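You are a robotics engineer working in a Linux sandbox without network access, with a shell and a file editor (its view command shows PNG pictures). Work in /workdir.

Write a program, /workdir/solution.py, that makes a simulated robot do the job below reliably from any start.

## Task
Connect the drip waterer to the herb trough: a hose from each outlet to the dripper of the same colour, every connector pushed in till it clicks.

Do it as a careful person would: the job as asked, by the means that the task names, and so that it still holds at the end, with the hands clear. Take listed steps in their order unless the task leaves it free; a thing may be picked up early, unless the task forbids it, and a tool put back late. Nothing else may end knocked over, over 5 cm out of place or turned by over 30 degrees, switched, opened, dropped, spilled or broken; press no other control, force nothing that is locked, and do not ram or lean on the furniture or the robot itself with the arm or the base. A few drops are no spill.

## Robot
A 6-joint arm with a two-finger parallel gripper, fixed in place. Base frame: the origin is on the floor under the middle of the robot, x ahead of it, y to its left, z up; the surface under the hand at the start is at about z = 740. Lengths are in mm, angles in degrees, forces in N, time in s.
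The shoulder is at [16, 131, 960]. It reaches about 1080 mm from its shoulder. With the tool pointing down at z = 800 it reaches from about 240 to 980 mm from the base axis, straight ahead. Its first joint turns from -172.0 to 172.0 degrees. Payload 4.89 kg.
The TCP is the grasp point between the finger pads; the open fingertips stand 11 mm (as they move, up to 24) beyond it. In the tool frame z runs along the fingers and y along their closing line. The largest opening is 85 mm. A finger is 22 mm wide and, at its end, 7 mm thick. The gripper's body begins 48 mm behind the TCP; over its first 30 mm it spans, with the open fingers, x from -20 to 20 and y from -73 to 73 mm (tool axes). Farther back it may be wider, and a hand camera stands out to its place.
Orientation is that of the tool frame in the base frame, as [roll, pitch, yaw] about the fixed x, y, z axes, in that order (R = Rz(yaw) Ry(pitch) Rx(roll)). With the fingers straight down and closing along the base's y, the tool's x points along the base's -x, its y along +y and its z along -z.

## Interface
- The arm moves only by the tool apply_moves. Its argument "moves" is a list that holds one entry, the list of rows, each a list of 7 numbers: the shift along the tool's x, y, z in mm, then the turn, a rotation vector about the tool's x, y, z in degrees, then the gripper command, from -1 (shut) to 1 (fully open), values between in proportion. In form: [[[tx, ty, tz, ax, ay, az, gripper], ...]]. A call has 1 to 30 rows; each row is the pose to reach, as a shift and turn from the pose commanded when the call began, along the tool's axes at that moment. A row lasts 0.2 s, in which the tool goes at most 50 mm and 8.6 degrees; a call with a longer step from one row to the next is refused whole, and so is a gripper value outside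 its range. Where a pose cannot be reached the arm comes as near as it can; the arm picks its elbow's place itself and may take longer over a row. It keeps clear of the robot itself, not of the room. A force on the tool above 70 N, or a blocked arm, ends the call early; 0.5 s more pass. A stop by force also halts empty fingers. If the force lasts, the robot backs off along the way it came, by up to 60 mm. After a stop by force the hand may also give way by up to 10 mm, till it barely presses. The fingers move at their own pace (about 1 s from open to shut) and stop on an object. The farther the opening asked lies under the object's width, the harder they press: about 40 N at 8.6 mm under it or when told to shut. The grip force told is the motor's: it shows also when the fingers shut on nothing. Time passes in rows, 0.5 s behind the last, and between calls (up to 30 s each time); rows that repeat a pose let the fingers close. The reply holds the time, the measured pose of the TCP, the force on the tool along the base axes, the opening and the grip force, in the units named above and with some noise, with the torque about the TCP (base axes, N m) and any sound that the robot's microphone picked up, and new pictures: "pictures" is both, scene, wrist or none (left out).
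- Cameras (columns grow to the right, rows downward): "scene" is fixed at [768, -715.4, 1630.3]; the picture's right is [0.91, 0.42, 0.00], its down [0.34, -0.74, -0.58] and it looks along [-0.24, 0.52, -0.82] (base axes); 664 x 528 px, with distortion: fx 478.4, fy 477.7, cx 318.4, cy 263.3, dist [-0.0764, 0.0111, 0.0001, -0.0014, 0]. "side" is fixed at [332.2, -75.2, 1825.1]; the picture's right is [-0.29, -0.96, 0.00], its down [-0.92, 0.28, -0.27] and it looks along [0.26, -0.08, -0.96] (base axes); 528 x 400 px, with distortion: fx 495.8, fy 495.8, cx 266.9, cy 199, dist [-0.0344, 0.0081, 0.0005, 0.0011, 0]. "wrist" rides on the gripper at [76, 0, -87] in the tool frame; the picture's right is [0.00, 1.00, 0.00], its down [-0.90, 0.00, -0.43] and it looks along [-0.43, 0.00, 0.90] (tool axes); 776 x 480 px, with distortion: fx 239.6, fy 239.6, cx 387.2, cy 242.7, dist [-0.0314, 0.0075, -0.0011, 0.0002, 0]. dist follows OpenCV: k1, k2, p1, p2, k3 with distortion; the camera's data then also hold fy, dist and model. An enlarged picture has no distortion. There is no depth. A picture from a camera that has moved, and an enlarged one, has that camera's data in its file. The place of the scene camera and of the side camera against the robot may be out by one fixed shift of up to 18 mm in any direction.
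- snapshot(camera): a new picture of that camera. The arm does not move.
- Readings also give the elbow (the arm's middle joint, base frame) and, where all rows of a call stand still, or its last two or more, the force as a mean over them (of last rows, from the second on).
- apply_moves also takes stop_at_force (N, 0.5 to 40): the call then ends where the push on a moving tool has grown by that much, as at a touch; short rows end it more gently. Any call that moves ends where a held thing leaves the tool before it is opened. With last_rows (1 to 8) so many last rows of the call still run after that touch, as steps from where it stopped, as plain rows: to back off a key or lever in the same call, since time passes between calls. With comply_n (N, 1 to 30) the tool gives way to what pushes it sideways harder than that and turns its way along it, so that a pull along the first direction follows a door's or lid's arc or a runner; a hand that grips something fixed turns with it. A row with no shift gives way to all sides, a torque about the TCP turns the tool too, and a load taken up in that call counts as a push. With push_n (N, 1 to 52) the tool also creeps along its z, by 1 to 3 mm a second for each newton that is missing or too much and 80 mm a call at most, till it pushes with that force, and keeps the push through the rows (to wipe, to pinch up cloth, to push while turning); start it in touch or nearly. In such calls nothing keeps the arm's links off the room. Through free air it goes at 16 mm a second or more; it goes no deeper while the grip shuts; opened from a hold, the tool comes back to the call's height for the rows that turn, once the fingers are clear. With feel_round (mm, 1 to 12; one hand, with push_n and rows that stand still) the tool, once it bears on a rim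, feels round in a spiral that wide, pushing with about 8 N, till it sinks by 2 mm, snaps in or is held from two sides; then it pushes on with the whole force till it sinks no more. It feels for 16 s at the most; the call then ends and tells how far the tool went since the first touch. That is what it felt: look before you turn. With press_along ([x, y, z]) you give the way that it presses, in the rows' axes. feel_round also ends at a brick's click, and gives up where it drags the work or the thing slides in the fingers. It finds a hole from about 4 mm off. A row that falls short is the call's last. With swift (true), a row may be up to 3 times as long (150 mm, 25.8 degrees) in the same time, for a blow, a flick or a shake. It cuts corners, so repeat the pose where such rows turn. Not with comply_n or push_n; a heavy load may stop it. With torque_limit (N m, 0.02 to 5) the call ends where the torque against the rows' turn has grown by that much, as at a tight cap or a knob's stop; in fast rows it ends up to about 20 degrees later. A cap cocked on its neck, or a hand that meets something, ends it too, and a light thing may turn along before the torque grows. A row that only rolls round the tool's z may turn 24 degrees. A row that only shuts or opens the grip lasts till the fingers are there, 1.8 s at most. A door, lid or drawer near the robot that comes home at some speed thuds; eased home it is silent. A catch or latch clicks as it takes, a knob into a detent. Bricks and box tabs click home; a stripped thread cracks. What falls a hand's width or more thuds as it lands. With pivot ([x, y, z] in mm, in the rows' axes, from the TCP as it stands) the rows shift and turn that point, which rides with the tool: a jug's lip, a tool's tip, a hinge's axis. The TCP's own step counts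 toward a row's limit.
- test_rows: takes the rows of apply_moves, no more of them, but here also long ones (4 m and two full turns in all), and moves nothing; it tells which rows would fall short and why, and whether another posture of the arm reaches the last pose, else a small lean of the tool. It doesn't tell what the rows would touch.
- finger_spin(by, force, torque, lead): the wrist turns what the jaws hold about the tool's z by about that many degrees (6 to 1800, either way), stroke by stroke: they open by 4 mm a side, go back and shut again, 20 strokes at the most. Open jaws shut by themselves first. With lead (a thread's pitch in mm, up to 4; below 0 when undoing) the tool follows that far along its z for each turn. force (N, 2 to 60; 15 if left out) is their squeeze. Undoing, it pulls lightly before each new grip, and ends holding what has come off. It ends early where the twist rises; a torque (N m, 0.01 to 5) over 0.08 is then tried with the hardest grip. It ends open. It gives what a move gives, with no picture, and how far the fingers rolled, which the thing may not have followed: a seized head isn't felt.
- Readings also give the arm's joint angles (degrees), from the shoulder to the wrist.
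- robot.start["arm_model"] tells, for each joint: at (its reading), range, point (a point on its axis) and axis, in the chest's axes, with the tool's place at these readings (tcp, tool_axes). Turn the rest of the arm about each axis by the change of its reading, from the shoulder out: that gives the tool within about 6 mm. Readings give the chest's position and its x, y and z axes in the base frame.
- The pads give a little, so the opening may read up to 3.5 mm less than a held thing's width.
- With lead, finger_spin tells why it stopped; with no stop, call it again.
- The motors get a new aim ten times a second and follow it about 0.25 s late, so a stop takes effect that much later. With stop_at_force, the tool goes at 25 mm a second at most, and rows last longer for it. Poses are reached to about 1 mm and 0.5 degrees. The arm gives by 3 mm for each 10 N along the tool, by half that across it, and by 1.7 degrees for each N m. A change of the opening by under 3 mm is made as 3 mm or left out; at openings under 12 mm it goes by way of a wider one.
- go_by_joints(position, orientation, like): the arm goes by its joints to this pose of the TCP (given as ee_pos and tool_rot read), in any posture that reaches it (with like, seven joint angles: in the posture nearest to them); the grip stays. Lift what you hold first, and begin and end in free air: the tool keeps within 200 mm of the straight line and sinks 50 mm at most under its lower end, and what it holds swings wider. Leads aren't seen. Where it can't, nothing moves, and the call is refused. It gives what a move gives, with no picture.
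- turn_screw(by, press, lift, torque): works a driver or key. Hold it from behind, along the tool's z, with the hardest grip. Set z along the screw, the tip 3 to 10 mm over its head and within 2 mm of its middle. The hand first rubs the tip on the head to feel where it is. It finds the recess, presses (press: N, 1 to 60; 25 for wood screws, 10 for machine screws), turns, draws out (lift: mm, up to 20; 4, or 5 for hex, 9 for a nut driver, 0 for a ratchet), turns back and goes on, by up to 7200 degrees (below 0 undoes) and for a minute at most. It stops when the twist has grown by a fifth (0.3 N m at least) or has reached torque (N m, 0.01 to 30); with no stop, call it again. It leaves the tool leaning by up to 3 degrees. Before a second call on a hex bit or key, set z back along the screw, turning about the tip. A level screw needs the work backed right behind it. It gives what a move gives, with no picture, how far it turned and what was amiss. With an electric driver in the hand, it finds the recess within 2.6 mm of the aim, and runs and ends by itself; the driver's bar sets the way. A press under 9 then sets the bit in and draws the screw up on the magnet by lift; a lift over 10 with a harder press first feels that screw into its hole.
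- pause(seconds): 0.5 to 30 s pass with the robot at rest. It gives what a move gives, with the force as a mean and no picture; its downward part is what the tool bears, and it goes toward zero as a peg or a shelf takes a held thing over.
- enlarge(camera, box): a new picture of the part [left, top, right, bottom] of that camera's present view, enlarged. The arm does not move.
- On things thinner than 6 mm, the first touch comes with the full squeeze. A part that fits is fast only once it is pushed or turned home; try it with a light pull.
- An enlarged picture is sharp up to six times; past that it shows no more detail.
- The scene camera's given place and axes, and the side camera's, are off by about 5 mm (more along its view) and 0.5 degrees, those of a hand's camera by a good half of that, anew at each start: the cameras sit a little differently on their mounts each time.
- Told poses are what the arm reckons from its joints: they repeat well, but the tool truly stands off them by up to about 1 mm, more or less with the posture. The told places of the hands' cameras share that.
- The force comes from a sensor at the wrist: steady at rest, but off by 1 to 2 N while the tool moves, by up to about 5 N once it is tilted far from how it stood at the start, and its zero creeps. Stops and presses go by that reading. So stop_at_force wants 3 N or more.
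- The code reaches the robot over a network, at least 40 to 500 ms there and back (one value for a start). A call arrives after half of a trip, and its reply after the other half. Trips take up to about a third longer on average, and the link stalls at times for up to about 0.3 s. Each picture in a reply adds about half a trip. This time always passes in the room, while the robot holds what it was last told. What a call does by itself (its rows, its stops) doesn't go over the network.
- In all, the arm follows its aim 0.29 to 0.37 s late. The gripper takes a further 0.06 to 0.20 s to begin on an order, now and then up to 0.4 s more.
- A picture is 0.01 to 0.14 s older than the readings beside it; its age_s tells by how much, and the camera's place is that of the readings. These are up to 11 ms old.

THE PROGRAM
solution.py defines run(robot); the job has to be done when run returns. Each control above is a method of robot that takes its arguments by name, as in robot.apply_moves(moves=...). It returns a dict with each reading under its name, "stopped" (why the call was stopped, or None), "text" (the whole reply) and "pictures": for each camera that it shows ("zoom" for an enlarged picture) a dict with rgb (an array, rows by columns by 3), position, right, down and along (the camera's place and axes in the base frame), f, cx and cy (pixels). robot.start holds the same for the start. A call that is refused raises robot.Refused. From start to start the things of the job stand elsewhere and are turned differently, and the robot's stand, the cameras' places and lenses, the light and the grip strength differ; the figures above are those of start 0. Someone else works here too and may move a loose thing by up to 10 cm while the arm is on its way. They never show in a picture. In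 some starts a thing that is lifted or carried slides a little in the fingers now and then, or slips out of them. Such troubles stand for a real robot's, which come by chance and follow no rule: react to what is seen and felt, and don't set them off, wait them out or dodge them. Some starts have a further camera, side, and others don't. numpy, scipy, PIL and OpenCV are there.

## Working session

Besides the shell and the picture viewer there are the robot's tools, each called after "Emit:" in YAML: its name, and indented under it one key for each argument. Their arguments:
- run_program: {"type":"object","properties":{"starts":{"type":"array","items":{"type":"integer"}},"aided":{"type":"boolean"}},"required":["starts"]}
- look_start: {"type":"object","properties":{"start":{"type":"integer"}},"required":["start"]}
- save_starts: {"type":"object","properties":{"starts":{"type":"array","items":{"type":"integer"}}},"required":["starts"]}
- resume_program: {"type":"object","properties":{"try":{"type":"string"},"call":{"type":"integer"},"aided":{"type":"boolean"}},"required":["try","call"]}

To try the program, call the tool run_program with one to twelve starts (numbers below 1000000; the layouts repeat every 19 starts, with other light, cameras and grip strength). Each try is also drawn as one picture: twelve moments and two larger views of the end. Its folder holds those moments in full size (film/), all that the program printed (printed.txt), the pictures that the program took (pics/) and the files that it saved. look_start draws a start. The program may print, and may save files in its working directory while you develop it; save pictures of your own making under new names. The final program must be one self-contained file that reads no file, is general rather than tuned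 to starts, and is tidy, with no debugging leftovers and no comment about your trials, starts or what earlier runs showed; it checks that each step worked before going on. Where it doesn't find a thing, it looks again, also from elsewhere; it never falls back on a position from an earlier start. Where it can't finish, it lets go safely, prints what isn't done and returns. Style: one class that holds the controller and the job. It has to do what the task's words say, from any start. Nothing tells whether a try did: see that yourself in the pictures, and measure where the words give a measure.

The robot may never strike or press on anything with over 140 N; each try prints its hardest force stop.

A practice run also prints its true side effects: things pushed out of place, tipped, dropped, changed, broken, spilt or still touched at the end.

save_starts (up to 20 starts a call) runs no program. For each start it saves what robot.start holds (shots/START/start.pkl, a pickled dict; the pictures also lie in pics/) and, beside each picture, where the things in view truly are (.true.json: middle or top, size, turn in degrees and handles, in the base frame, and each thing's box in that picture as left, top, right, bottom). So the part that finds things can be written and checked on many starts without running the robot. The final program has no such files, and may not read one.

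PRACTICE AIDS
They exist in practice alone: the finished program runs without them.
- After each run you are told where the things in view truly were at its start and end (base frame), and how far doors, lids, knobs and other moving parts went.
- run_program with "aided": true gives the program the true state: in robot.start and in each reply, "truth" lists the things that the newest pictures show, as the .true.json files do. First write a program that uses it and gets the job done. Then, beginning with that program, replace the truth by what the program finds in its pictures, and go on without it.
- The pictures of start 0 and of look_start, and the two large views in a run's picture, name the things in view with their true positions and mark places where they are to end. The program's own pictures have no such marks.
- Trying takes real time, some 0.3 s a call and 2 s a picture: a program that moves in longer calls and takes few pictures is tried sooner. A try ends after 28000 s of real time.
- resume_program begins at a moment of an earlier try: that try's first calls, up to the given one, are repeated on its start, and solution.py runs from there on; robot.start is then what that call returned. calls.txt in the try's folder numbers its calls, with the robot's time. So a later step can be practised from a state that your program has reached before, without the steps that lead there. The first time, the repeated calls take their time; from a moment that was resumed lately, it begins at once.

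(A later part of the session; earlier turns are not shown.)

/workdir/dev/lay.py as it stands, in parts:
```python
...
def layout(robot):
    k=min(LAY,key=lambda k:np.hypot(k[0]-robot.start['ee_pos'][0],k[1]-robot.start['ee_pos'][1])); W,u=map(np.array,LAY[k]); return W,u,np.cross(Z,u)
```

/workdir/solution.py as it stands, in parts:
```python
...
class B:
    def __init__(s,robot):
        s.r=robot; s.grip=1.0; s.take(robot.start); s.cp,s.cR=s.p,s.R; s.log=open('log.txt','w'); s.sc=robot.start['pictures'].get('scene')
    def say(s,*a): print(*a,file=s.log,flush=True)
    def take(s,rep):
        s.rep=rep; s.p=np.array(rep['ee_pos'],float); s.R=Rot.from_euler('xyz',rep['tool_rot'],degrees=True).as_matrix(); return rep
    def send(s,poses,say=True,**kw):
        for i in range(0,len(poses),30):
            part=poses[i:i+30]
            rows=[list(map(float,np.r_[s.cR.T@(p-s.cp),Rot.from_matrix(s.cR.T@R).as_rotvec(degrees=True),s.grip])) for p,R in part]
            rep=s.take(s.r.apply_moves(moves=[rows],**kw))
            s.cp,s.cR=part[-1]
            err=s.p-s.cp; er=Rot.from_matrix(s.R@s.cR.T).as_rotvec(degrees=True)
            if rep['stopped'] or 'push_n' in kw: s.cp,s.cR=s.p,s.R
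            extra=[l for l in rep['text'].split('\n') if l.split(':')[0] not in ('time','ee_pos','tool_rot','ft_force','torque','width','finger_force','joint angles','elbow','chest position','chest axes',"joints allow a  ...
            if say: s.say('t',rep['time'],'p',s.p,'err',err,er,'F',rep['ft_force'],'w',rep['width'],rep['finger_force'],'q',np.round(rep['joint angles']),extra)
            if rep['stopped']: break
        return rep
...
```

View /tmp/m.png

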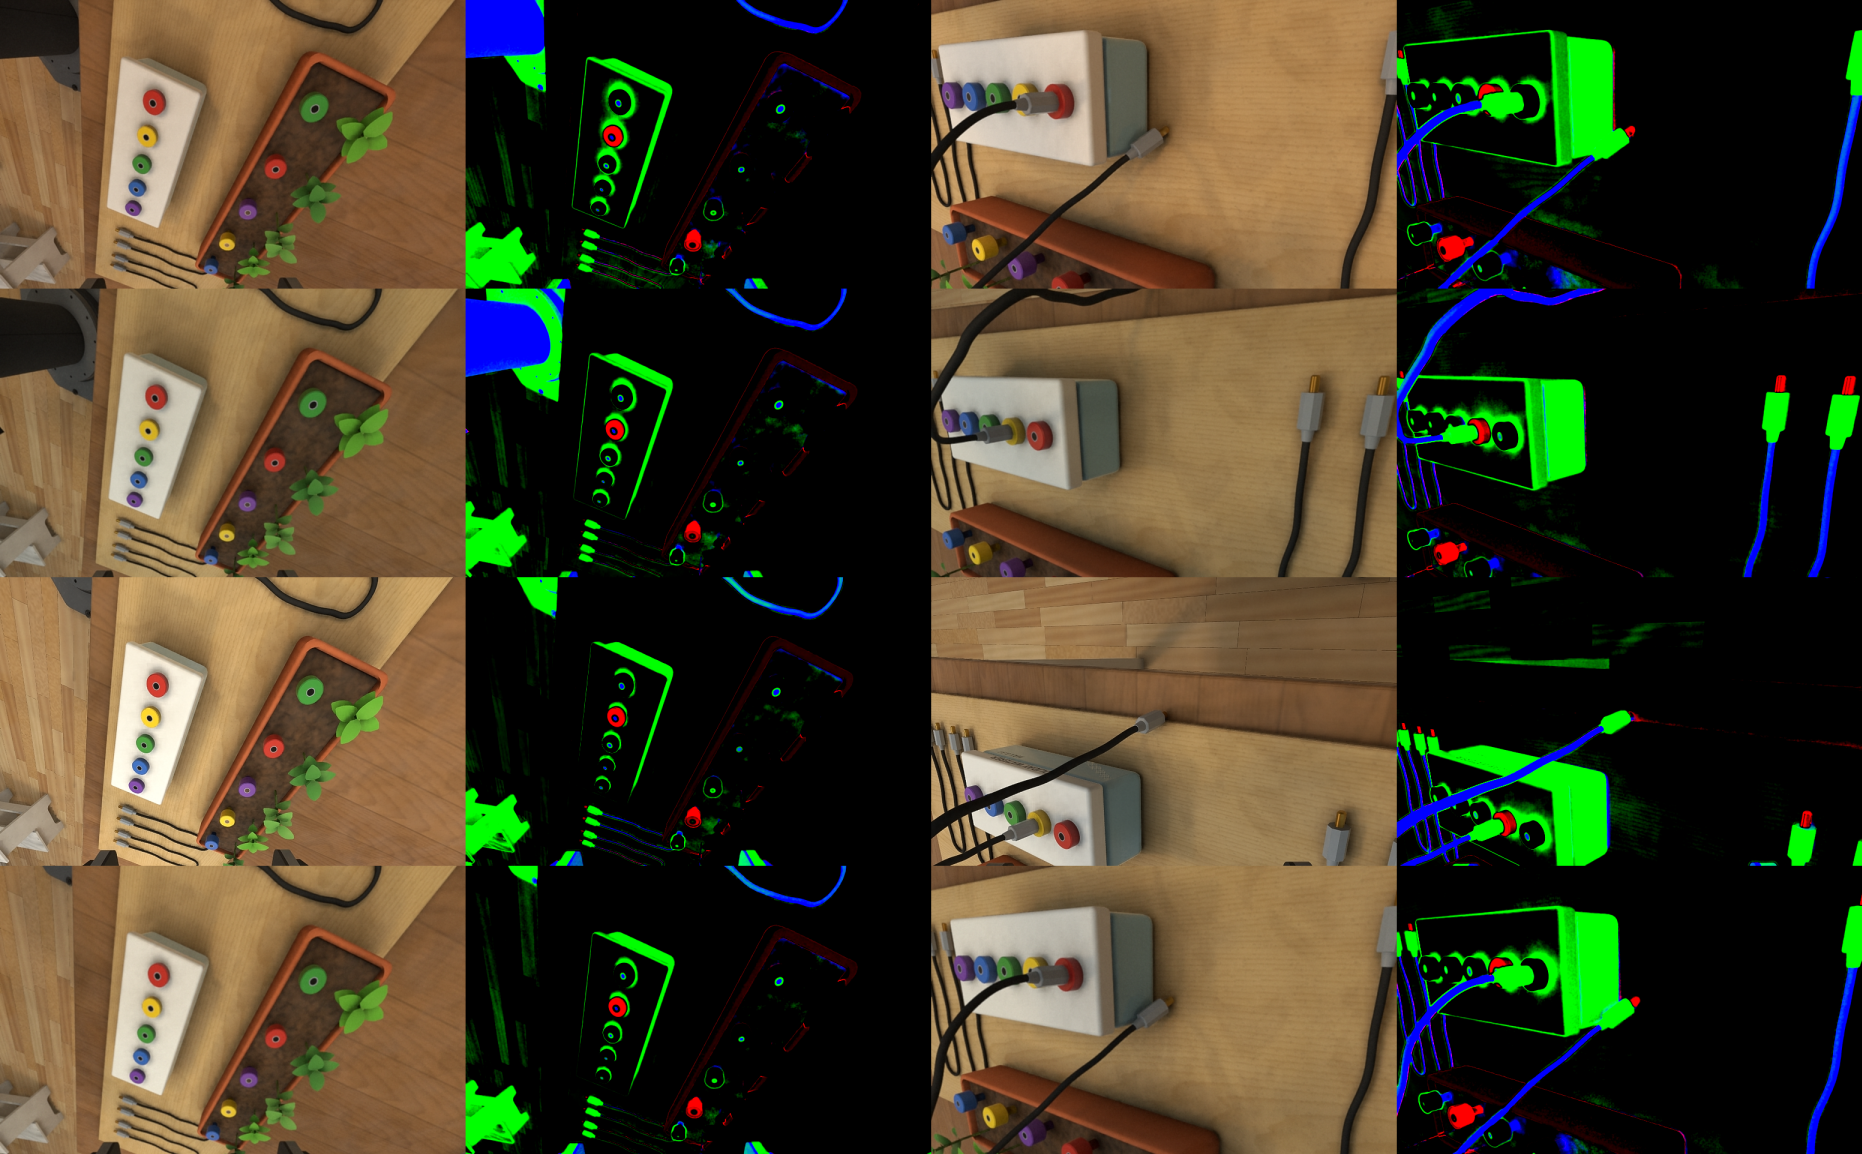

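```bash
cd /workdir; cat > dev/core.py <<'E'
"""Connects each outlet of a drip waterer to the dripper of the same colour in a herb trough.

Lengths are in mm and angles in degrees. A connector is a pair (middle of its body, unit vector
towards its tip); a tool pose is a pair (TCP, rotation matrix), both in the base frame.
"""
import itertools

import cv2
import numpy as np
from scipy import ndimage, optimize, spatial
from scipy.spatial.transform import Rotation

UP = np.array([0.0, 0.0, 1.0])
OUTLETS, DRIPPERS = 0, 1

# The arm, and the joint angles that it is kept within.
UPPER_ARM, FOREARM, SIDE_STEP, WRIST_STEP, HAND = 425.0, 392.0, 134.0, 100.0, 242.3
JOINT_LOW = np.array([-165, -90, 10, -60, 15, -170])
JOINT_HIGH = np.array([165, 105, 150, 205, 165, 170])

# The hand, in the tool frame.
OPENING, FINGER_END, PAD_HALF = 30.0, 24.0, 11.0
GAZE = np.array([-0.15, 0.0, 0.99])  # middle of what the wrist camera sees past the fingers
HAND_BOXES = [  # (x from, x to, y from, y to, z from, z to) at OPENING, mirrored in y
    (-11, 11, 15, 22, -10, 24), (-12, 12, 16, 29, -15, 6), (-14, 14, 16, 39, -45, -12),
    (-20, 20, 0, 63, -88, -45), (-39, 39, -39, 39, -215, -85), (-58, -38, -22, 22, -120, -70),
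    (66, 96, -15, 15, -113, -82), (38, 84, -14, 14, -128, -105)]

# A connector, along its axis from the middle of its body.
TIP, BODY, BOOT = 23.0, 12.0, 20.0
HOSE_LENGTH = 400.0
EDGES = np.array(  # pieces of its outline: two ends of (along, towards the eye, sideways)
    [[(s, t, k * a), (e, t, k * b)] for k in (-1, 1) for s, e, t, a, b in (
        (11, 6, 2.9, 7, 7), (6, 1, 2.9, 7, 7), (0, -5, 2.9, 7, 7), (-5, -10, 2.9, 7, 7),
        (21.5, 19, 0, 3, 3), (19, 16.5, 0, 3, 3), (-15, -19, 0, 4.2, 3.5))]
    + [[(BODY, 7, 0), (BODY, 7, k * 2.6)] for k in (-1, 1)]
    + [[(BODY, 6.4, k * 3.5), (BODY, 3.5, k * 6.4)] for k in (-1, 1)]
    + [[(-BODY, 7, 0), (-BODY, 7, k * 2.6)] for k in (-1, 1)]
    + [[(TIP, 2, 0), (TIP, 2, k * 1.0)] for k in (-1, 1)], float)
GREY, BRASS, BLACK = 0, 1, 2
PATTERN = [(-15, GREY), (-9, GREY), (0, GREY), (9, GREY), (17, BRASS), (21, BRASS), (-25, BLACK), (-32, BLACK)]

# The waterer and the trough, measured from the tops of their sockets.
SOCKET_RADIUS, OUTLET_HEIGHT = 12.0, 84.0
CASES = [((0, 0, -60), (47, 107, 50)), ((26, 0, -74), (50, 180, 50))]  # middle and half size
PLANT_OFFSET, PLANT_RADIUS, PLANT_HEIGHT = 47.0, 28.0, 60.0
CLEAR_HEIGHT, EYE_HEIGHT = 250.0, 370.0


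def unit(v):
    return np.asarray(v, float) / np.linalg.norm(v, axis=-1, keepdims=True)


def dot(a, b):
    return (a * b).sum(-1)


def across(v, axis):
    """The direction of v, less its part along the axis."""
    return unit(v - dot(v, axis)[..., None] * axis + 1e-9)


def frame(z, x):
    z, x = np.broadcast_arrays(unit(z), across(x, unit(z)))
    return np.stack([x, np.cross(z, x), z], -1)


def swung(v, axis, degrees):
    """v turned about an axis at right angles to it."""
    a = np.radians(degrees)[..., None]
    return np.cos(a) * v + np.sin(a) * np.cross(axis, v)


def angle(a, b):
    return np.degrees(np.arccos(np.clip(dot(unit(a), unit(b)), -1, 1)))


def ramp(x, zero, one):
    return np.clip((x - zero) / (one - zero), 0, 1)


def lattice(*axes):
    return np.stack(np.meshgrid(*axes, indexing="ij"), -1)


def project(view, points):
    """Pixels of points in a picture; what is behind the camera falls outside it."""
    d = (points - view["position"]) @ view["axes"]
    x, y = np.moveaxis(d[..., :2] / np.maximum(d[..., 2:], 1e-3), -1, 0)
    if view.get("dist") is not None:
        r = np.minimum(x * x + y * y, 3)
        x, y = np.array([x, y]) * (1 + view["dist"][0] * r + view["dist"][1] * r * r)
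    return np.stack([view["f"] * x + view["cx"], view.get("fy", view["f"]) * y + view["cy"]], -1)


def sample(image, pixels):
    flat = np.clip(pixels, -9, 9999).astype(np.float32).reshape(-1, 2)
    grid = np.pad(flat, ((0, -len(flat) % 1024), (0, 0))).reshape(-1, 1024, 2)
    values = cv2.remap(image, grid, None, cv2.INTER_LINEAR).reshape(-1, *image.shape[2:])
    return values[:len(flat)].reshape(pixels.shape[:-1] + image.shape[2:])


def top_view(view, middle, half, grain):
    """The picture redrawn on the level plane through `middle`, and the plane's points."""
    steps = np.arange(-half, half + grain / 2, grain)
    points = middle + lattice(steps, steps, [0])[:, :, 0]
    return sample(view["rgb"].astype(np.float32), project(view, points)), points


def ring_mean(image, inner, outer, grain):
    n = int(outer / grain) + 1
    radius = np.hypot(*np.mgrid[-n:n + 1, -n:n + 1]) * grain
    ring = ((radius >= inner) & (radius <= outer)).astype(np.float32)
    return cv2.filter2D(image, -1, ring / ring.sum())


def peaks(score, size, least):
    found = np.argwhere((score == ndimage.maximum_filter(score, size)) & (score > least))
    return tuple(found[np.argsort(-score[tuple(found.T)])].T)


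def socket_score(image, grain):
    """How much each place of a top view is an evenly coloured face round a colourless hole."""
    face = ring_mean(image, 5.5, 9.5, grain)
    spread = np.sqrt(np.maximum(ring_mean(image ** 2, 5.5, 9.5, grain) - face ** 2, 0).sum(-1))
    hole, colour = ring_mean(np.ptp(image, axis=-1), 0, 3.2, grain), np.ptp(face, axis=-1)
    return (colour - hole - 1.5 * spread) / (colour + 15), face


def find_hole(view, near, within):
    """Where the hole of a socket shows on the level plane through `near`, or None."""
    grain, border = 0.25, 40
    image, points = top_view(view, near, within + border * grain, grain)
    score, face = socket_score(image, grain)
    score = score[border:-border, border:-border]
    if score.max() < 0.15:
        return None
    best = tuple(np.add(np.unravel_index(score.argmax(), score.shape), border))
    pale, hole = ramp(np.ptp(image, axis=-1) / np.ptp(face[best]), 0.75, 0.3), points[best]
    for _ in range(3):
        weight = pale * (np.linalg.norm(points - hole, axis=-1) < 5.5) + 1e-9
        hole = (points * weight[..., None]).sum((0, 1)) / weight.sum()
    return hole


def outline(view, middle, axis):
    """Pixels of the ends of a connector's edge pieces."""
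    towards = across(view["position"] - middle, axis)
    basis = np.stack([axis, towards, np.cross(axis, towards)], -2)
    return project(view, middle[..., None, None, :] + EDGES @ basis[..., None, :, :])


def edge_contrast(view, ends, offsets):
    """The colour step across each edge piece at offsets (pixels) from it, and the pieces' normals."""
    first, run = ends[..., 0, :], ends[..., 1, :] - ends[..., 0, :]
    normal = unit(run[..., ::-1] * [1, -1] + 1e-9)
    on_edge = first[..., None, :] + np.linspace(0.1, 0.9, 5)[:, None] * run[..., None, :]
    pixels = on_edge[..., None, :] + offsets[:, None] * normal[..., None, None, :]
    slope = sample(view["slope"], pixels).reshape(pixels.shape[:-1] + (2, 3)).mean(-4)
    return np.linalg.norm((slope * normal[..., None, :, None]).sum(-2), axis=-1), normal


def fit_connector(views, middle, axis, ranges, slack=5.0):
    """Draws a connector's outline onto the edges in the pictures; gives it and the share of edges met."""
    guess, basis = (middle, axis), frame(axis, UP + [0.3, 0.2, 0])[:, :2]

    def moved(x):
        return guess[0] + x[:3], unit(guess[1] + basis @ x[3:] / BOOT)

    def misfit(x):
        gaps = [dot(outline(v, *moved(x)).mean(1) - p, n) * w for v, p, n, w in marks]
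        return np.concatenate(gaps + [x * 0.1 / slack])

    x = np.zeros(5)
    for reach in ranges:
        marks, strengths = [], []
        for view in views:
            scale = view["f"] / np.linalg.norm(middle - view["position"])
            ends, steps = outline(view, *moved(x)), np.linspace(-1, 1, 41)
            contrast, normal = edge_contrast(view, ends, steps * reach * scale)
            crest = contrast == ndimage.maximum_filter1d(contrast, 3, axis=1)
            crest[:, [0, -1]] = False
            strength = crest * contrast / (contrast + 0.02)
            best = (strength * np.exp(-steps ** 2)).argmax(1)
            strengths.append(strength[np.arange(len(best)), best])
            place = ends.mean(1) + normal * (steps[best] * reach * scale)[:, None]
            marks.append((view, place, normal, strengths[-1] / scale))
        x = optimize.least_squares(misfit, x, loss="cauchy", f_scale=reach / 6).x
    strengths = np.concatenate(strengths)
    met = (np.abs(misfit(x)[:-5]) < strengths * reach / 2) & (strengths > 0.2)
    return moved(x), met.mean()


def hand_balls():
    """The hand as balls (x, y, z, radius) in the tool frame."""
    balls = []
    for box in np.reshape(HAND_BOXES, (-1, 3, 2)):
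        radius = np.ptp(box, axis=1).min() / 2
        axes = [np.linspace(a + radius, b - radius, int(np.ceil((b - a) / radius / 1.5 - 4 / 3 - 1e-6)) + 1)
                for a, b in box]
        balls += [(*p, radius) for p in lattice(*axes).reshape(-1, 3)]
        if radius < 30:
            balls += [(*p, 0) for p in lattice(*box).reshape(-1, 3)]
    return np.unique(np.concatenate([balls, np.multiply(balls, [1, -1, 1, 1])]), axis=0)


def grip_pose(middle, axis, heading, lean, depth):
    """The tool pose that holds a connector, leaning off its axis, with the fingers pointing along `heading`."""
    cos, sin = np.cos(np.radians(lean)), np.sin(np.radians(lean))
    turn = frame(cos * axis + sin * heading, sin * axis - cos * heading)
    end = middle + (BODY - 1.5 - PAD_HALF * sin) * axis + np.asarray(depth)[..., None] * heading
    return end - FINGER_END * turn[..., 2], turn


def holding_pose(held, heading, tip):
    """The tool pose that has a held connector upright with its tip at this place."""
    turn = frame(-UP, heading) @ frame(held[1], UP).T
    return tip - turn @ (held[0] + TIP * held[1]), turn


class HoseJob:
    def __init__(self, robot):
        self.robot = robot
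        self.shoulder = np.array(robot.start["chest position"]) + robot.start["arm_model"]["point"][0]
        self.read(robot.start)
        self.aim, self.opening = self.pose, 85.0
        lens = self.view_of(robot.start["pictures"]["wrist"])
        self.lens = dict(lens, position=(lens["position"] - self.pose[0]) @ self.pose[1],
                         axes=self.pose[1].T @ lens["axes"])
        self.mount = np.zeros(6)  # the wrist camera's shift and turn from where it is said to be
        self.white = np.full(3, 200.0)
        self.balls = hand_balls()
        self.sockets = np.zeros((2, 5, 3))  # [outlets or drippers, colour]
        self.filled = np.zeros((2, 5), bool)
        self.hoses = {}  # colour: points along its hose
        self.top = 0.0  # height of the outlets

    # ---------------------------------------------------------------- the arm

    def joints(self, position, turn):
        """Joint angles for tool poses (NaN if out of reach), and the middles of the wrist's three joints."""
        z = turn[..., 2]
        wrist = position - HAND * z - self.shoulder
        with np.errstate(invalid="ignore"):
            base = np.arctan2(wrist[..., 1], wrist[..., 0]) - np.arcsin(SIDE_STEP / np.hypot(wrist[..., 0], wrist[..., 1]))
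            ahead = np.stack([np.cos(base), np.sin(base), 0 * base], -1)
            left = np.cross(UP, ahead)
            pitch = np.arctan2(dot(z, ahead), z[..., 2]) % (2 * np.pi) - np.pi / 2
            link = np.sin(pitch)[..., None] * ahead + np.cos(pitch)[..., None] * UP
            end = wrist - WRIST_STEP * link
            out, up = dot(end, ahead), end[..., 2]
            elbow = np.arccos((out ** 2 + up ** 2 - UPPER_ARM ** 2 - FOREARM ** 2) / (2 * UPPER_ARM * FOREARM))
            lift = np.arctan2(out, up) - np.arctan2(FOREARM * np.sin(elbow), UPPER_ARM + FOREARM * np.cos(elbow))
            roll = np.arctan2(-dot(turn[..., 0], np.cross(z, link)), -dot(turn[..., 0], link))
            q = np.degrees(np.stack([base, lift, elbow, lift + elbow - pitch + np.pi / 2, np.arccos(dot(z, left)), roll], -1))
            q = np.where(((q > JOINT_LOW) & (q < JOINT_HIGH)).all(-1, keepdims=True), q, np.nan)
        return q, self.shoulder + np.stack([wrist, end, end - SIDE_STEP * left], -2)

    def tool_pose(self, q):
        base, lift, elbow, bend, swing, roll = np.radians(q)
        ahead = np.array([np.cos(base), np.sin(base), 0])
        left, pitch = np.cross(UP, ahead), lift + elbow - bend + np.pi / 2
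        upper, fore, link, square = (np.sin(a) * ahead + np.cos(a) * UP
                                     for a in (lift, lift + elbow, pitch, pitch + np.pi / 2))
        z = np.cos(swing) * left + np.sin(swing) * square
        position = self.shoulder + UPPER_ARM * upper + FOREARM * fore + SIDE_STEP * left + WRIST_STEP * link + HAND * z
        return position, frame(z, -np.cos(roll) * link - np.sin(roll) * np.cross(z, link))

    def read(self, reply):
        self.reply = reply
        self.pose = np.array(reply["ee_pos"], float), Rotation.from_euler("xyz", reply["tool_rot"], degrees=True).as_matrix()
        self.force = np.array(reply.get("mean force", reply["ft_force"]), float)

    def follow(self, poses, **options):
        """Sends the tool through poses, one to a row; tells whether it got to the end."""
        grip = min(self.opening / 42.5 - 1, 1.0)
        for first in range(0, len(poses), 30):
            part, (origin, axes) = poses[first:first + 30], self.aim
            rows = [[*((p - origin) @ axes).tolist(), *Rotation.from_matrix(axes.T @ r).as_rotvec(degrees=True).tolist(), grip]
                    for p, r in part]
            self.read(self.robot.apply_moves(moves=[rows], **options))
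            self.aim = self.pose if self.reply["stopped"] else part[-1]
            if self.reply["stopped"]:
                return False
        return True

    def path(self, start, goal, step, twist, by_joints=False):
        """Poses along a straight line; wide turns take the way that the joints allow."""
        turn = Rotation.from_matrix(start[1].T @ goal[1])
        ends = [self.joints(*pose)[0] for pose in (start, goal)]
        jointed = np.isfinite(ends).all() and (by_joints or turn.magnitude() > 0.5)
        for count in itertools.count(1):
            poses = [start]
            for share in np.arange(1, count + 1) / count:
                position = start[0] + share * (goal[0] - start[0])
                swept, axes = (self.tool_pose(ends[0] + share * (ends[1] - ends[0])) if jointed else
                               (position, start[1] @ Rotation.from_rotvec(share * turn.as_rotvec()).as_matrix()))
                poses.append((np.append(swept[:2], position[2]) if by_joints else position, axes))
            if all(np.linalg.norm(a[0] - b[0]) <= step and np.trace(a[1].T @ b[1]) >= 1 + 2 * np.cos(np.radians(twist))
                   for a, b in zip(poses, poses[1:])):
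                return poses[1:]

    def go(self, position, turn=None, step=40.0, twist=8.0, rest=0, by_joints=False, **options):
        goal = position, self.aim[1] if turn is None else turn
        return self.follow(self.path(self.aim, goal, step, twist, by_joints) + [goal] * rest, **options)

    def set_opening(self, opening):
        self.opening = opening
        self.follow([self.aim] * 4)

    def travel(self, position, turn):
        """Moves the empty hand to a pose by way of the free air above the hoses."""
        level = self.top + CLEAR_HEIGHT
        for goal in (np.append(self.aim[0][:2], max(self.aim[0][2], level)), self.aim[1]), (position, turn):
            if np.linalg.norm(goal[0] - self.aim[0]) > 1 and not self.go(*goal, step=48, twist=8.4, by_joints=True):
                raise RuntimeError("the arm was stopped on its way")

    # ---------------------------------------------------------------- the things in the way

    def row_frame(self, row):
        """Middle and axes (away from the waterer's front, along the row, up) of a row of sockets."""
        middle = self.sockets[row].mean(0)
        along = np.linalg.svd(self.sockets[row] - middle)[2][0]
        away = np.cross(along, UP)
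        return middle, frame(UP, away * np.sign(away @ np.diff(self.sockets.mean(1), axis=0)[0]))

    def clearance(self, points):
        """Distance of points from the board, the waterer, the trough, its plants, the sockets and their plugs."""
        gap = points[..., 2] - (self.top - OUTLET_HEIGHT)
        posts = [(s, SOCKET_RADIUS) for s in self.sockets.reshape(-1, 3)]
        posts += [(s + (BODY + BOOT) * UP, 7.5) for s in self.sockets[self.filled]]
        for row, (centre, half) in enumerate(CASES):
            middle, axes = self.row_frame(row)
            out = np.abs((points - middle) @ axes - centre) - half
            gap = np.minimum(gap, np.linalg.norm(np.maximum(out, 0), axis=-1) + np.minimum(out.max(-1), 0))
        posts += [(s + axes @ [PLANT_OFFSET, 0, PLANT_HEIGHT], PLANT_RADIUS) for s in self.sockets[DRIPPERS]]
        for top, radius in posts:
            beside = np.hypot(points[..., 0] - top[0], points[..., 1] - top[1]) - radius
            above = points[..., 2] - top[2]
            gap = np.minimum(gap, np.where((beside > 0) & (above > 0), np.hypot(beside, above), np.maximum(beside, above)))
        return gap

    def in_sight(self, view, points):
        """Which points a picture shows, not hidden by the fingers, the waterer or the trough."""
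        x, y = np.moveaxis(project(view, points), -1, 0)
        rows, columns = view["rgb"].shape[:2]
        shown = (x > 1) & (x < columns - 2) & (y > 1) & (y < min(rows - 2, view["cy"] + 0.16 * view["f"]))
        for row, (centre, half) in enumerate(CASES):
            middle, axes = self.row_frame(row)
            eye, ray = (view["position"] - middle) @ axes - centre, (points - view["position"]) @ axes + 1e-9
            near, far = -eye / ray - half / np.abs(ray), -eye / ray + half / np.abs(ray)
            shown &= near.max(-1) > np.minimum(far.min(-1), 0.97)
        return shown

    # ---------------------------------------------------------------- pictures

    @staticmethod
    def view_of(picture, mount=np.zeros(6)):
        axes = np.column_stack([picture["right"], picture["down"], picture["along"]])
        return dict(picture, picture=picture, position=np.array(picture["position"]) + axes @ mount[:3],
                    axes=axes @ Rotation.from_rotvec(mount[3:], degrees=True).as_matrix())

    def prepare(self, view):
        """Adds the colour slopes, and the likeness of each pixel to a connector's body, its tip and a hose."""
        image = cv2.GaussianBlur((view["rgb"] / self.white).astype(np.float32), (0, 0), 0.8)
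        red, green, blue = cv2.split(image)
        light = image.max(-1)
        chroma = (light - image.min(-1)) / (light + 0.03)
        sunk = 1 - light / (cv2.morphologyEx(light, cv2.MORPH_CLOSE, np.ones((15, 15))) + 0.01)
        grey = ramp(chroma, 0.36, 0.2) * ramp(light, 0.15, 0.25) * ramp(light, 0.98, 0.85)
        brass = ramp(blue / (red + 0.02), 0.42, 0.27) * ramp(np.abs(green / (red + 0.01) - 0.76), 0.26, 0.14)
        black = np.maximum(ramp(light + 0.25 * np.maximum(chroma - 0.25, 0), 0.3, 0.18),
                           ramp(sunk, 0.35, 0.6) * ramp(light, 0.45, 0.3))
        view["looks"] = cv2.GaussianBlur(np.dstack([grey, brass, black]), (0, 0), 1.0)
        view["slope"] = np.dstack(np.gradient(image, axis=(1, 0)))
        return view

    def enlarge(self, target, radius):
        """A wrist picture of the ball with this middle and radius."""
        position, turn = self.pose
        lens = dict(self.lens, position=position + turn @ self.lens["position"], axes=turn @ self.lens["axes"])
        size = np.array(lens["rgb"].shape[1::-1])
        half = np.minimum(size / size[1] * radius * lens["f"] / np.linalg.norm(target - lens["position"]), size / 2)
        middle = np.clip(project(lens, target), half, size - half)
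        box = np.round(np.append(middle - half, middle + half)).astype(int).tolist()
        reply = self.robot.enlarge(camera="wrist", box=box)
        return self.prepare(self.view_of(reply["pictures"]["zoom"], self.mount))

    def look_from(self, eye, target, headings=np.arange(0, 360, 15)):
        """Brings the wrist camera to `eye`, facing the target; False if the arm cannot."""
        turns = frame(target - eye, swung(np.array([1.0, 0, 0]), UP, headings)) @ frame(GAZE, np.array([1.0, 0, 0])).T
        positions = eye - turns @ self.lens["position"]
        q = self.joints(positions, turns)[0]
        effort = np.abs(q - np.delete(self.reply["joint angles"], 2)).sum(1) + 0.3 * np.abs(q[:, 5])
        if np.isnan(effort).all():
            return False
        self.travel(positions[np.nanargmin(effort)], turns[np.nanargmin(effort)])
        return self.follow([self.aim])

    def survey(self, target, start=0.0, radius=130.0):
        """Wide and close pictures of a place from above it and from four sides."""
        wide, close = [], []
        above = np.append(target[:2], self.top + EYE_HEIGHT)
        ways = swung(unit((self.shoulder - target) * [1, 1, 0]), UP, start + np.array([45, 135, 225, 315]))
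        for way in [0 * UP, *ways]:
            if any(self.look_from(above + out * way, target) for out in (250, 180, 110)):
                wide.append(self.enlarge(target, 260))
                close.append(self.enlarge(target, radius))
        if len(close) < 2:
            raise RuntimeError("a place could not be looked at")
        return wide, close

    def agreed(self, views, points, value):
        """The mean of value(view) over the pictures that show each point."""
        shown = np.array([self.in_sight(view, points) for view in views])
        return (shown * np.array([value(view) for view in views])).sum(0) / np.maximum(shown.sum(0), 2.5)

    # ---------------------------------------------------------------- finding things

    def spot_waterer(self, view, height):
        """(Sureness, middle) of the likeliest row of five differently coloured dots in a picture."""
        grain = 2.5
        image, points = top_view(view, np.array([100.0, 0, height]), 900, grain)
        vivid = np.ptp(image, axis=-1) / (image.max(-1) + 15) * (angle(points - view["position"], view["axes"][:, 2]) < 63)
        score = ring_mean(vivid, 0, 11, grain) - ring_mean(vivid, 17, 24, grain)
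        found = tuple(index[:80] for index in peaks(score, 9, 0.1))
        dots, weights, colours = points[found], score[found], ring_mean(image, 0, 9, grain)[found]
        colours = colours / colours.sum(1, keepdims=True)
        best = 0.0, None
        for a, b in itertools.combinations(dots, 2):
            if 110 < np.linalg.norm(a - b) < 220:
                gaps = spatial.distance.cdist(np.linspace(a, b, 5), dots)
                met = gaps.argmin(1)[gaps.min(1) < 7]
                sureness = weights[met].sum() * np.linalg.norm(colours[met] - colours[met].mean(0), axis=1).mean()
                if len(met) >= 4 and sureness > best[0]:
                    best = sureness, (a + b) / 2
        return best

    def name_sockets(self, view, middle):
        """Picks the two rows of sockets out of a picture from above and pairs them by colour."""
        image, points = top_view(view, middle, 300, 1.0)
        score, face = socket_score(image, 1.0)
        found = tuple(index[:20] for index in peaks(score, 15, 0.15))
        places, colours = points[found], face[found] / face[found].sum(1, keepdims=True)
        rows = []
        for a, b in itertools.combinations(places, 2):
            gaps = spatial.distance.cdist(np.linspace(a, b, 5), places)
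            if gaps.min(1).max() < 5 and np.linalg.norm(a - b) > 100:
                rows.append((np.linalg.norm(a - b), gaps.argmin(1)))
        if len(rows) != 2:
            return False
        outlets, drippers = (row for _, row in sorted(rows, key=lambda row: row[0]))
        partner = optimize.linear_sum_assignment(spatial.distance.cdist(colours[outlets], colours[drippers]))[1]
        self.sockets = places[[outlets, drippers[partner]]]
        return True

    def measure_sockets(self, views):
        """Finds the sockets' places and the wrist camera's true mounting together."""
        near = self.sockets.reshape(-1, 3)
        seen = [(view["picture"], i, project(view, hole), np.linalg.norm(hole - view["position"]) / view["f"])
                for view in views for i in np.flatnonzero(self.in_sight(view, near))
                if (hole := find_hole(view, near[i], 12)) is not None]

        def misfit(x):
            places = x[6:].reshape(-1, 3)
            gaps = [(project(self.view_of(picture, x[:6]), places[i]) - pixel) * scale / 0.3 for picture, i, pixel, scale in seen]
            return np.concatenate(gaps + [x[:3] / 3, x[3:6] / 0.3, (places - near).ravel() / 30])

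        x = optimize.least_squares(misfit, np.append(self.mount, near), loss="soft_l1").x
        self.mount, self.sockets = x[:6], x[6:].reshape(2, 5, 3)
        self.top = self.sockets[OUTLETS, :, 2].mean()

    def find_sockets(self):
        self.top = 740 + 95.0
        spots = [self.spot_waterer(self.view_of(p), self.top) for p in self.robot.start["pictures"].values()]
        sureness, middle = max(spots, key=lambda spot: spot[0])
        middle = middle + 70 * unit((middle - self.shoulder) * [1, 1, 0])
        self.look_from(middle + EYE_HEIGHT * UP, middle)
        view = self.enlarge(middle, 210)
        if not self.name_sockets(view, middle):
            raise RuntimeError("the sockets were not found")
        outlets, axes = self.row_frame(OUTLETS)
        lid = outlets + lattice([-25, 25], np.arange(-90, 91, 10), [-10]).reshape(-1, 3) @ axes.T
        self.white = np.median(sample(view["rgb"].astype(np.float32), project(view, lid)), axis=0)
        middle, views = self.sockets.mean((0, 1)), [view]
        for row, eye, heading in ((None, (-200, 0, 300), 180), (None, (-40, 200, 300), 90), (None, (-40, -200, 300), 270),
                                  (OUTLETS, (0, 50, 210), 120), (OUTLETS, (-60, -50, 210), 240), (DRIPPERS, (-80, 0, 230), 180)):
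            target = middle if row is None else self.sockets[row].mean(0)
            facing = np.degrees(np.arctan2(axes[1, 0], axes[0, 0])) + heading + np.array([-15, 0, 15])
            if self.look_from(target + axes @ eye, target, facing) or self.look_from(target + axes @ eye, target):
                views.append(self.enlarge(target, 150 if row is None else 100))
        self.measure_sockets(views)

    def find_connectors(self, views, target, radius=130.0):
        """The loose connectors round a place, as (score, middle, axis), likeliest first."""
        steps = np.arange(-radius, radius + 1, 4)
        points = lattice(target[0] + steps, target[1] + steps, self.top - OUTLET_HEIGHT + np.arange(-13, 130, 4)).reshape(-1, 3)

        def body_by_hose(view):
            scale = view["f"] / np.linalg.norm(target - view["position"])
            body = cv2.GaussianBlur(view["looks"][..., GREY], (0, 0), 3 * scale)
            return sample(body * ndimage.maximum_filter(view["looks"][..., BLACK], int(56 * scale)), project(view, points))

        score = self.agreed(views, points, body_by_hose)
        order = np.argsort(-score)[:2500]
        points = points[order[score[order] > 0.4]]
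        points = points[self.clearance(points + 18 * UP * (points[:, 2:] < self.top - OUTLET_HEIGHT + 6)) > 2]
        if not len(points):
            return []
        count = np.arange(200)
        rise = np.linspace(-1, 0.35, len(count))[:, None]
        axes = swung(np.array([1.0, 0, 0]), UP, 137.5 * count) * np.sqrt(1 - rise ** 2) + rise * UP

        def likeness(view):
            parts = [sample(view["looks"], project(view, points[:, None] + s * axes))[..., kind] for s, kind in PATTERN]
            return np.mean(parts, axis=0).T

        score = self.agreed(views, points, likeness)
        found = []
        while score.max() > 0.5:
            way, place = np.unravel_index(score.argmax(), score.shape)
            seeing = [view for view in views if self.in_sight(view, points[place])]
            connector, met = fit_connector(seeing, points[place], axes[way], (4, 3, 2, 1.5))
            found.append((score.max(), met, *connector))
            score[:, np.linalg.norm(points - points[place], axis=1) < 20] = 0
        return found

    def trace_hose(self, views, connector):
        """Points along the hose that leaves a connector, as far as the pictures agree on it."""
        step, (middle, axis) = 6.0, connector
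        paths, ways, scores = (middle - BOOT * axis)[None, None], -axis[None], np.zeros(1)
        bends = np.radians([0] + [7] * 6 + [15] * 8 + [27] * 10)
        round_ = np.concatenate([np.linspace(0, 360, n, endpoint=False) for n in (1, 6, 8, 10)])
        best = -np.inf, paths[0]
        for _ in range(int(HOSE_LENGTH * 1.08 / step)):
            sideways = swung(across(np.array([0.6, 0.5, 0.62]), ways)[:, None], ways[:, None], round_)
            ways = (np.cos(bends)[:, None] * ways[:, None] + np.sin(bends)[:, None] * sideways).reshape(-1, 3)
            parent = np.repeat(np.arange(len(paths)), len(bends))
            points = paths[parent, -1] + step * ways
            black = self.agreed(views, points, lambda view: sample(view["looks"], project(view, points))[:, BLACK])
            scores = (scores[:, None] - 1.5 * bends ** 2).ravel() + black ** 2 - 0.3
            order = np.argsort(-scores)
            distinct = np.unique(np.round(np.hstack([points / 2.5, ways * 3]))[order], axis=0, return_index=True)[1]
            keep = order[np.sort(distinct)[:150]]
            paths, ways, scores = np.concatenate([paths[parent[keep]], points[keep, None]], 1), ways[keep], scores[keep]
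            if scores[0] > best[0]:
                best = scores[0], paths[0]
        return best[1]

    # ---------------------------------------------------------------- the job

    def run(self):
        self.find_sockets()


def run(robot):
    HoseJob(robot).run()
E
cat > dev/hooks.py <<'E'


# ======================= development only
import pickle, time, traceback
np.set_printoptions(precision=1, suppress=True, linewidth=220)
Z = UP
LOG = open('log.txt', 'w')
def say(*a): print(*a, file=LOG, flush=True)
class Spy:
    def __init__(s, robot): s.r = robot; s.start = robot.start; s.Refused = robot.Refused; s.n = 0; s.pic = 0; s.truth = None
    def __getattr__(s, name):
        def call(**kw):
            rep = getattr(s.r, name)(**kw); s.n += 1
            if rep.get('truth'): s.truth = rep['truth']
            if name == 'apply_moves':
                extra = [l for l in rep['text'].split('\n') if l.split(':')[0] not in ('time','ee_pos','tool_rot','ft_force','torque','width','finger_force','joint angles','elbow','chest position','chest axes',"joints allow a turn about the tool's z of",'mean force')]
                if extra or s.loud: say(f'   #{s.n} t{rep["time"]} p', np.array(rep['ee_pos']), 'F', rep.get('mean force', rep['ft_force']), 'w', rep['width'], 'q', np.round(rep['joint angles']).astype(int), extra)
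            for c in rep.get('pictures', {}).values():
                s.pic += 1; c['id'] = s.pic; c['truth'] = rep.get('truth')
                d = dict(c); d['rgb'] = cv2.imencode('.png', c['rgb'])[1]; pickle.dump(d, open(f'p{s.pic:03d}.pkl', 'wb'))
            return rep
        return call
Spy.loud = False
def dump(job, name, **kw):
    d = {k: v for k, v in vars(job).items() if k not in ('robot', 'reply')}; d['lens'] = {k: v for k, v in d['lens'].items() if k != 'picture'}
    d['reply'] = {k: v for k, v in job.reply.items() if k != 'pictures'}
    pickle.dump((d, kw), open(name + '.pkl', 'wb'))
def ids(views): return [v['id'] for v in views]
E
cat > dev/x1.py <<'E'
def run(robot):
    W,u,v=layout(robot); bo=lambda P:np.stack([(P-W)@u,(P-W)@v,P[...,2]],-1)
    job=HoseJob(Spy(robot)); t=time.process_time(); job.find_sockets(); say('cpu',time.process_time()-t,'mount',job.mount.round(2).tolist()); say(bo(job.sockets).reshape(-1,3).T)
    dump(job,'s0')
    for k,sg in enumerate((1,-1)):
        T=W+sg*260*v+7*Z; wide,close=job.survey(T); dump(job,f'sv{k}',T=T,wide=ids(wide),close=ids(close))
        t=time.process_time(); cs=job.find_connectors(close,T); say('cpu',time.process_time()-t,len(close))
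        for sc,met,m,a in cs:
            h=job.trace_hose(wide,(m,a)); say(round(sc,2),round(met,2),bo(m),(100*np.array([a@u,a@v,a[2]])),'hose',len(h)*6-6,bo(h[-1]))
        say('cpu',time.process_time()-t)
E
cat dev/core.py dev/hooks.py dev/lay.py dev/x1.py > solution.py; mkdir -p /tmp/w; cd /tmp/w; python -c "
exec(open('/workdir/solution.py').read())
print(hand_balls().shape)
import pickle
class R: pass
r=R(); r.start=pickle.load(open('/workdir/shots/3/start.pkl','rb'))
j=HoseJob(r); print(j.joints(*j.pose)[0], r.start['joint angles'], j.tool_pose(j.joints(*j.pose)[0])[0], j.pose[0], j.lens['position'])
for p in r.start['pictures'].values():
    t=time.time(); print(j.spot_waterer(j.view_of(p),835), time.time()-t)
"
```

```text
(187, 4)
[-79.5 -10.8 112.9 102.1  90.  -79.5] [-79.6, -10.8, 0.0, 112.9, 102.2, 90.0, -79.5] [ 265.2 -373.  1052.6] [ 265.2 -373.  1052.6] [ 76.8  -0.3 -87.8]
(np.float32(0.5702458), array([ 485. , -332.5,  835. ])) 0.30840134620666504
(np.float32(0.5352079), array([ 471.2, -332.5,  835. ])) 0.2704284191131592
(np.float32(0.49297515), array([ 473.8, -328.8,  835. ])) 0.21178293228149414
```

Emit:
run_program:
  starts: [2,7,9,12]
  aided: true

```text
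start 2: the program crashed; ended at 67 s after 45 calls; force stops 0; side effects: none; picture: runs/007_start2/film.png
truly, at the start (base frame, mm): drip hose middle [672.0, -464.0, 754.0]; hose connector middle [608.0, -362.0, 757.0], turned -139.0 degrees; hose connector middle [578.0, -388.0, 757.0], turned -139.0 degrees; drip hose middle [611.0, -517.0, 754.0]; hose connector middle [548.0, -415.0, 757.0], turned -139.0 degrees; hose connector middle [518.0, -441.0, 757.0], turned -139.0 degrees; drip hose middle [551.0, -569.0, 754.0]; hose connector middle [488.0, -467.0, 757.0], turned -139.0 degrees; hose connector middle [458.0, -494.0, 757.0], turned -139.0 degrees; drip hose middle [202.0, -877.0, 754.0]; hose connector middle [139.0, -775.0, 757.0], turned -139.0 degrees; hose connector middle [109.0, -801.0, 757.0], turned -139.0 degrees; drip hose middle [135.0, -936.0, 754.0]; hose connector middle [72.0, -834.0, 757.0], turned -139.0 degrees; hose connector middle [42.0, -861.0, 757.0], turned -139.0 degrees; drip waterer middle [324.0, -651.0, 792.0], turned -139.0 degrees
truly, at the end (base frame, mm): drip hose middle [672.0, -464.0, 754.0]; hose connector middle [608.0, -362.0, 757.0], turned -139.0 degrees; hose connector middle [578.0, -388.0, 757.0], turned -139.0 degrees; drip hose middle [611.0, -517.0, 754.0]; hose connector middle [548.0, -415.0, 757.0], turned -139.0 degrees; hose connector middle [518.0, -441.0, 757.0], turned -139.0 degrees; drip hose middle [551.0, -569.0, 754.0]; hose connector middle [488.0, -467.0, 757.0], turned -139.0 degrees; hose connector middle [458.0, -494.0, 757.0], turned -139.0 degrees; drip hose middle [202.0, -877.0, 754.0]; hose connector middle [139.0, -775.0, 757.0], turned -139.0 degrees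; hose connector middle [109.0, -801.0, 757.0], turned -139.0 degrees; drip hose middle [135.0, -936.0, 754.0]; hose connector middle [72.0, -834.0, 757.0], turned -139.0 degrees; hose connector middle [42.0, -861.0, 757.0], turned -139.0 degrees
Traceback (most recent call last):
  File "solution.py", line 595, in run
    t=time.process_time(); cs=job.find_connectors(close,T); say('cpu',time.process_time()-t,len(close))
                              ~~~~~~~~~~~~~~~~~~~^^^^^^^^^
  File "solution.py", line 518, in find_connectors
    score = self.agreed(views, points, likeness)
  File "solution.py", line 416, in agreed
    return (shown * np.array([value(view) for view in views])).sum(0) / np.maximum(shown.sum(0), 2.5)
            ~~~~~~^~~~~~~~~~~~~~~~~~~~~~~~~~~~~~~~~~~~~~~~~~~
ValueError: operands could not be broadcast together with shapes (5,2244) (5,200,2244)

start 7: the program crashed; ended at 54 s after 45 calls; force stops 0; side effects: none; picture: runs/007_start7/film.png
truly, at the start (base frame, mm): drip hose middle [483.0, 441.0, 754.0]; hose connector middle [365.0, 460.0, 757.0], turned -90.0 degrees; hose connector middle [365.0, 420.0, 757.0], turned -90.0 degrees; drip hose middle [483.0, 361.0, 754.0]; hose connector middle [365.0, 380.0, 757.0], turned -90.0 degrees; hose connector middle [365.0, 340.0, 757.0], turned -90.0 degrees; drip hose middle [484.0, 281.0, 754.0]; hose connector middle [365.0, 300.0, 757.0], turned -90.0 degrees; hose connector middle [366.0, 260.0, 757.0], turned -90.0 degrees; drip hose middle [486.0, -184.0, 754.0]; hose connector middle [367.0, -165.0, 757.0], turned -90.0 degrees; hose connector middle [367.0, -205.0, 757.0], turned -90.0 degrees; drip hose middle [486.0, -274.0, 754.0]; hose connector middle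 [368.0, -255.0, 757.0], turned -90.0 degrees; hose connector middle [368.0, -295.0, 757.0], turned -90.0 degrees; herb trough middle [581.0, 56.0, 822.0], turned -90.0 degrees
truly, at the end (base frame, mm): drip hose middle [483.0, 441.0, 754.0]; hose connector middle [365.0, 460.0, 757.0], turned -90.0 degrees; hose connector middle [365.0, 420.0, 757.0], turned -90.0 degrees; drip hose middle [483.0, 361.0, 754.0]; hose connector middle [365.0, 380.0, 757.0], turned -90.0 degrees; hose connector middle [365.0, 340.0, 757.0], turned -90.0 degrees; drip hose middle [484.0, 281.0, 754.0]; hose connector middle [365.0, 300.0, 757.0], turned -90.0 degrees; hose connector middle [366.0, 260.0, 757.0], turned -90.0 degrees; drip hose middle [486.0, -184.0, 754.0]; hose connector middle [367.0, -165.0, 757.0], turned -90.0 degrees; hose connector middle [367.0, -205.0, 757.0], turned -90.0 degrees; drip hose middle [486.0, -274.0, 754.0]; hose connector middle [368.0, -255.0, 757.0], turned -90.0 degrees; hose connector middle [368.0, -295.0, 757.0], turned -90.0 degrees
Traceback (most recent call last):
  File "solution.py", line 595, in run
    t=time.process_time(); cs=job.find_connectors(close,T); say('cpu',time.process_time()-t,len(close))
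                              ~~~~~~~~~~~~~~~~~~~^^^^^^^^^
  File "solution.py", line 518, in find_connectors
    score = self.agreed(views, points, likeness)
  File "solution.py", line 416, in agreed
    return (shown * np.array([value(view) for view in views])).sum(0) / np.maximum(shown.sum(0), 2.5)
            ~~~~~~^~~~~~~~~~~~~~~~~~~~~~~~~~~~~~~~~~~~~~~~~~~
ValueError: operands could not be broadcast together with shapes (5,2265) (5,200,2265)

start 9: the program crashed; ended at 58 s after 45 calls; force stops 0; side effects: none; picture: runs/007_start9/film.png
truly, at the start (base frame, mm): drip hose middle [642.0, -373.0, 754.0]; hose connector middle [581.0, -270.0, 757.0], turned -140.0 degrees; hose connector middle [551.0, -295.0, 757.0], turned -140.0 degrees; drip hose middle [581.0, -424.0, 754.0]; hose connector middle [520.0, -321.0, 757.0], turned -140.0 degrees; hose connector middle [490.0, -347.0, 757.0], turned -140.0 degrees; drip hose middle [520.0, -476.0, 754.0]; hose connector middle [459.0, -373.0, 757.0], turned -140.0 degrees; hose connector middle [429.0, -399.0, 757.0], turned -140.0 degrees; drip hose middle [165.0, -776.0, 754.0]; hose connector middle [104.0, -673.0, 757.0], turned -140.0 degrees; hose connector middle [74.0, -699.0, 757.0], turned -140.0 degrees; drip hose middle [96.0, -834.0, 754.0]; hose connector middle [35.0, -731.0, 757.0], turned -140.0 degrees; hose connector middle [5.0, -757.0, 757.0], turned -140.0 degrees; drip waterer middle [291.0, -554.0, 792.0], turned -140.0 degrees
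truly, at the end (base frame, mm): drip hose middle [642.0, -373.0, 754.0]; hose connector middle [581.0, -270.0, 757.0], turned -140.0 degrees; hose connector middle [551.0, -295.0, 757.0], turned -140.0 degrees; drip hose middle [581.0, -424.0, 754.0]; hose connector middle [520.0, -321.0, 757.0], turned -140.0 degrees; hose connector middle [490.0, -347.0, 757.0], turned -140.0 degrees; drip hose middle [520.0, -476.0, 754.0]; hose connector middle [459.0, -373.0, 757.0], turned -140.0 degrees; hose connector middle [429.0, -399.0, 757.0], turned -140.0 degrees; drip hose middle [165.0, -776.0, 754.0]; hose connector middle [104.0, -673.0, 757.0], turned -140.0 degrees; hose connector middle [74.0, -699.0, 757.0], turned -140.0 degrees; drip hose middle [96.0, -834.0, 754.0]; hose connector middle [35.0, -731.0, 757.0], turned -140.0 degrees; hose connector middle [5.0, -757.0, 757.0], turned -140.0 degrees
Traceback (most recent call last):
  File "solution.py", line 595, in run
    t=time.process_time(); cs=job.find_connectors(close,T); say('cpu',time.process_time()-t,len(close))
                              ~~~~~~~~~~~~~~~~~~~^^^^^^^^^
  File "solution.py", line 518, in find_connectors
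    score = self.agreed(views, points, likeness)
  File "solution.py", line 416, in agreed
    return (shown * np.array([value(view) for view in views])).sum(0) / np.maximum(shown.sum(0), 2.5)
            ~~~~~~^~~~~~~~~~~~~~~~~~~~~~~~~~~~~~~~~~~~~~~~~~~
ValueError: operands could not be broadcast together with shapes (5,2107) (5,200,2107)

start 12: the program crashed; ended at 57 s after 45 calls; force stops 0; side effects: none; picture: runs/007_start12/film.png
truly, at the start (base frame, mm): drip hose middle [645.0, 482.0, 754.0]; hose connector middle [527.0, 500.0, 757.0], turned -89.0 degrees; hose connector middle [527.0, 460.0, 757.0], turned -89.0 degrees; drip hose middle [647.0, 402.0, 754.0]; hose connector middle [528.0, 420.0, 757.0], turned -89.0 degrees; hose connector middle [529.0, 380.0, 757.0], turned -89.0 degrees; drip hose middle [648.0, 322.0, 754.0]; hose connector middle [530.0, 340.0, 757.0], turned -89.0 degrees; hose connector middle [531.0, 300.0, 757.0], turned -89.0 degrees; drip hose middle [658.0, -142.0, 754.0]; hose connector middle [539.0, -125.0, 757.0], turned -89.0 degrees; hose connector middle [540.0, -165.0, 757.0], turned -89.0 degrees; drip hose middle [659.0, -232.0, 754.0]; hose connector middle [541.0, -215.0, 757.0], turned -89.0 degrees; hose connector middle [542.0, -255.0, 757.0], turned -89.0 degrees; drip waterer middle [564.0, 96.0, 792.0], turned -89.0 degrees
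truly, at the end (base frame, mm): drip hose middle [645.0, 482.0, 754.0]; hose connector middle [527.0, 500.0, 757.0], turned -89.0 degrees; hose connector middle [527.0, 460.0, 757.0], turned -89.0 degrees; drip hose middle [647.0, 402.0, 754.0]; hose connector middle [528.0, 420.0, 757.0], turned -89.0 degrees; hose connector middle [529.0, 380.0, 757.0], turned -89.0 degrees; drip hose middle [648.0, 322.0, 754.0]; hose connector middle [530.0, 340.0, 757.0], turned -89.0 degrees; hose connector middle [531.0, 300.0, 757.0], turned -89.0 degrees; drip hose middle [658.0, -142.0, 754.0]; hose connector middle [539.0, -125.0, 757.0], turned -89.0 degrees; hose connector middle [540.0, -165.0, 757.0], turned -89.0 degrees; drip hose middle [659.0, -232.0, 754.0]; hose connector middle [541.0, -215.0, 757.0], turned -89.0 degrees; hose connector middle [542.0, -255.0, 757.0], turned -89.0 degrees
Traceback (most recent call last):
  File "solution.py", line 595, in run
    t=time.process_time(); cs=job.find_connectors(close,T); say('cpu',time.process_time()-t,len(close))
                              ~~~~~~~~~~~~~~~~~~~^^^^^^^^^
  File "solution.py", line 518, in find_connectors
    score = self.agreed(views, points, likeness)
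  File "solution.py", line 416, in agreed
    return (shown * np.array([value(view) for view in views])).sum(0) / np.maximum(shown.sum(0), 2.5)
            ~~~~~~^~~~~~~~~~~~~~~~~~~~~~~~~~~~~~~~~~~~~~~~~~~
ValueError: operands could not be broadcast together with shapes (5,2171) (5,200,2171)
```

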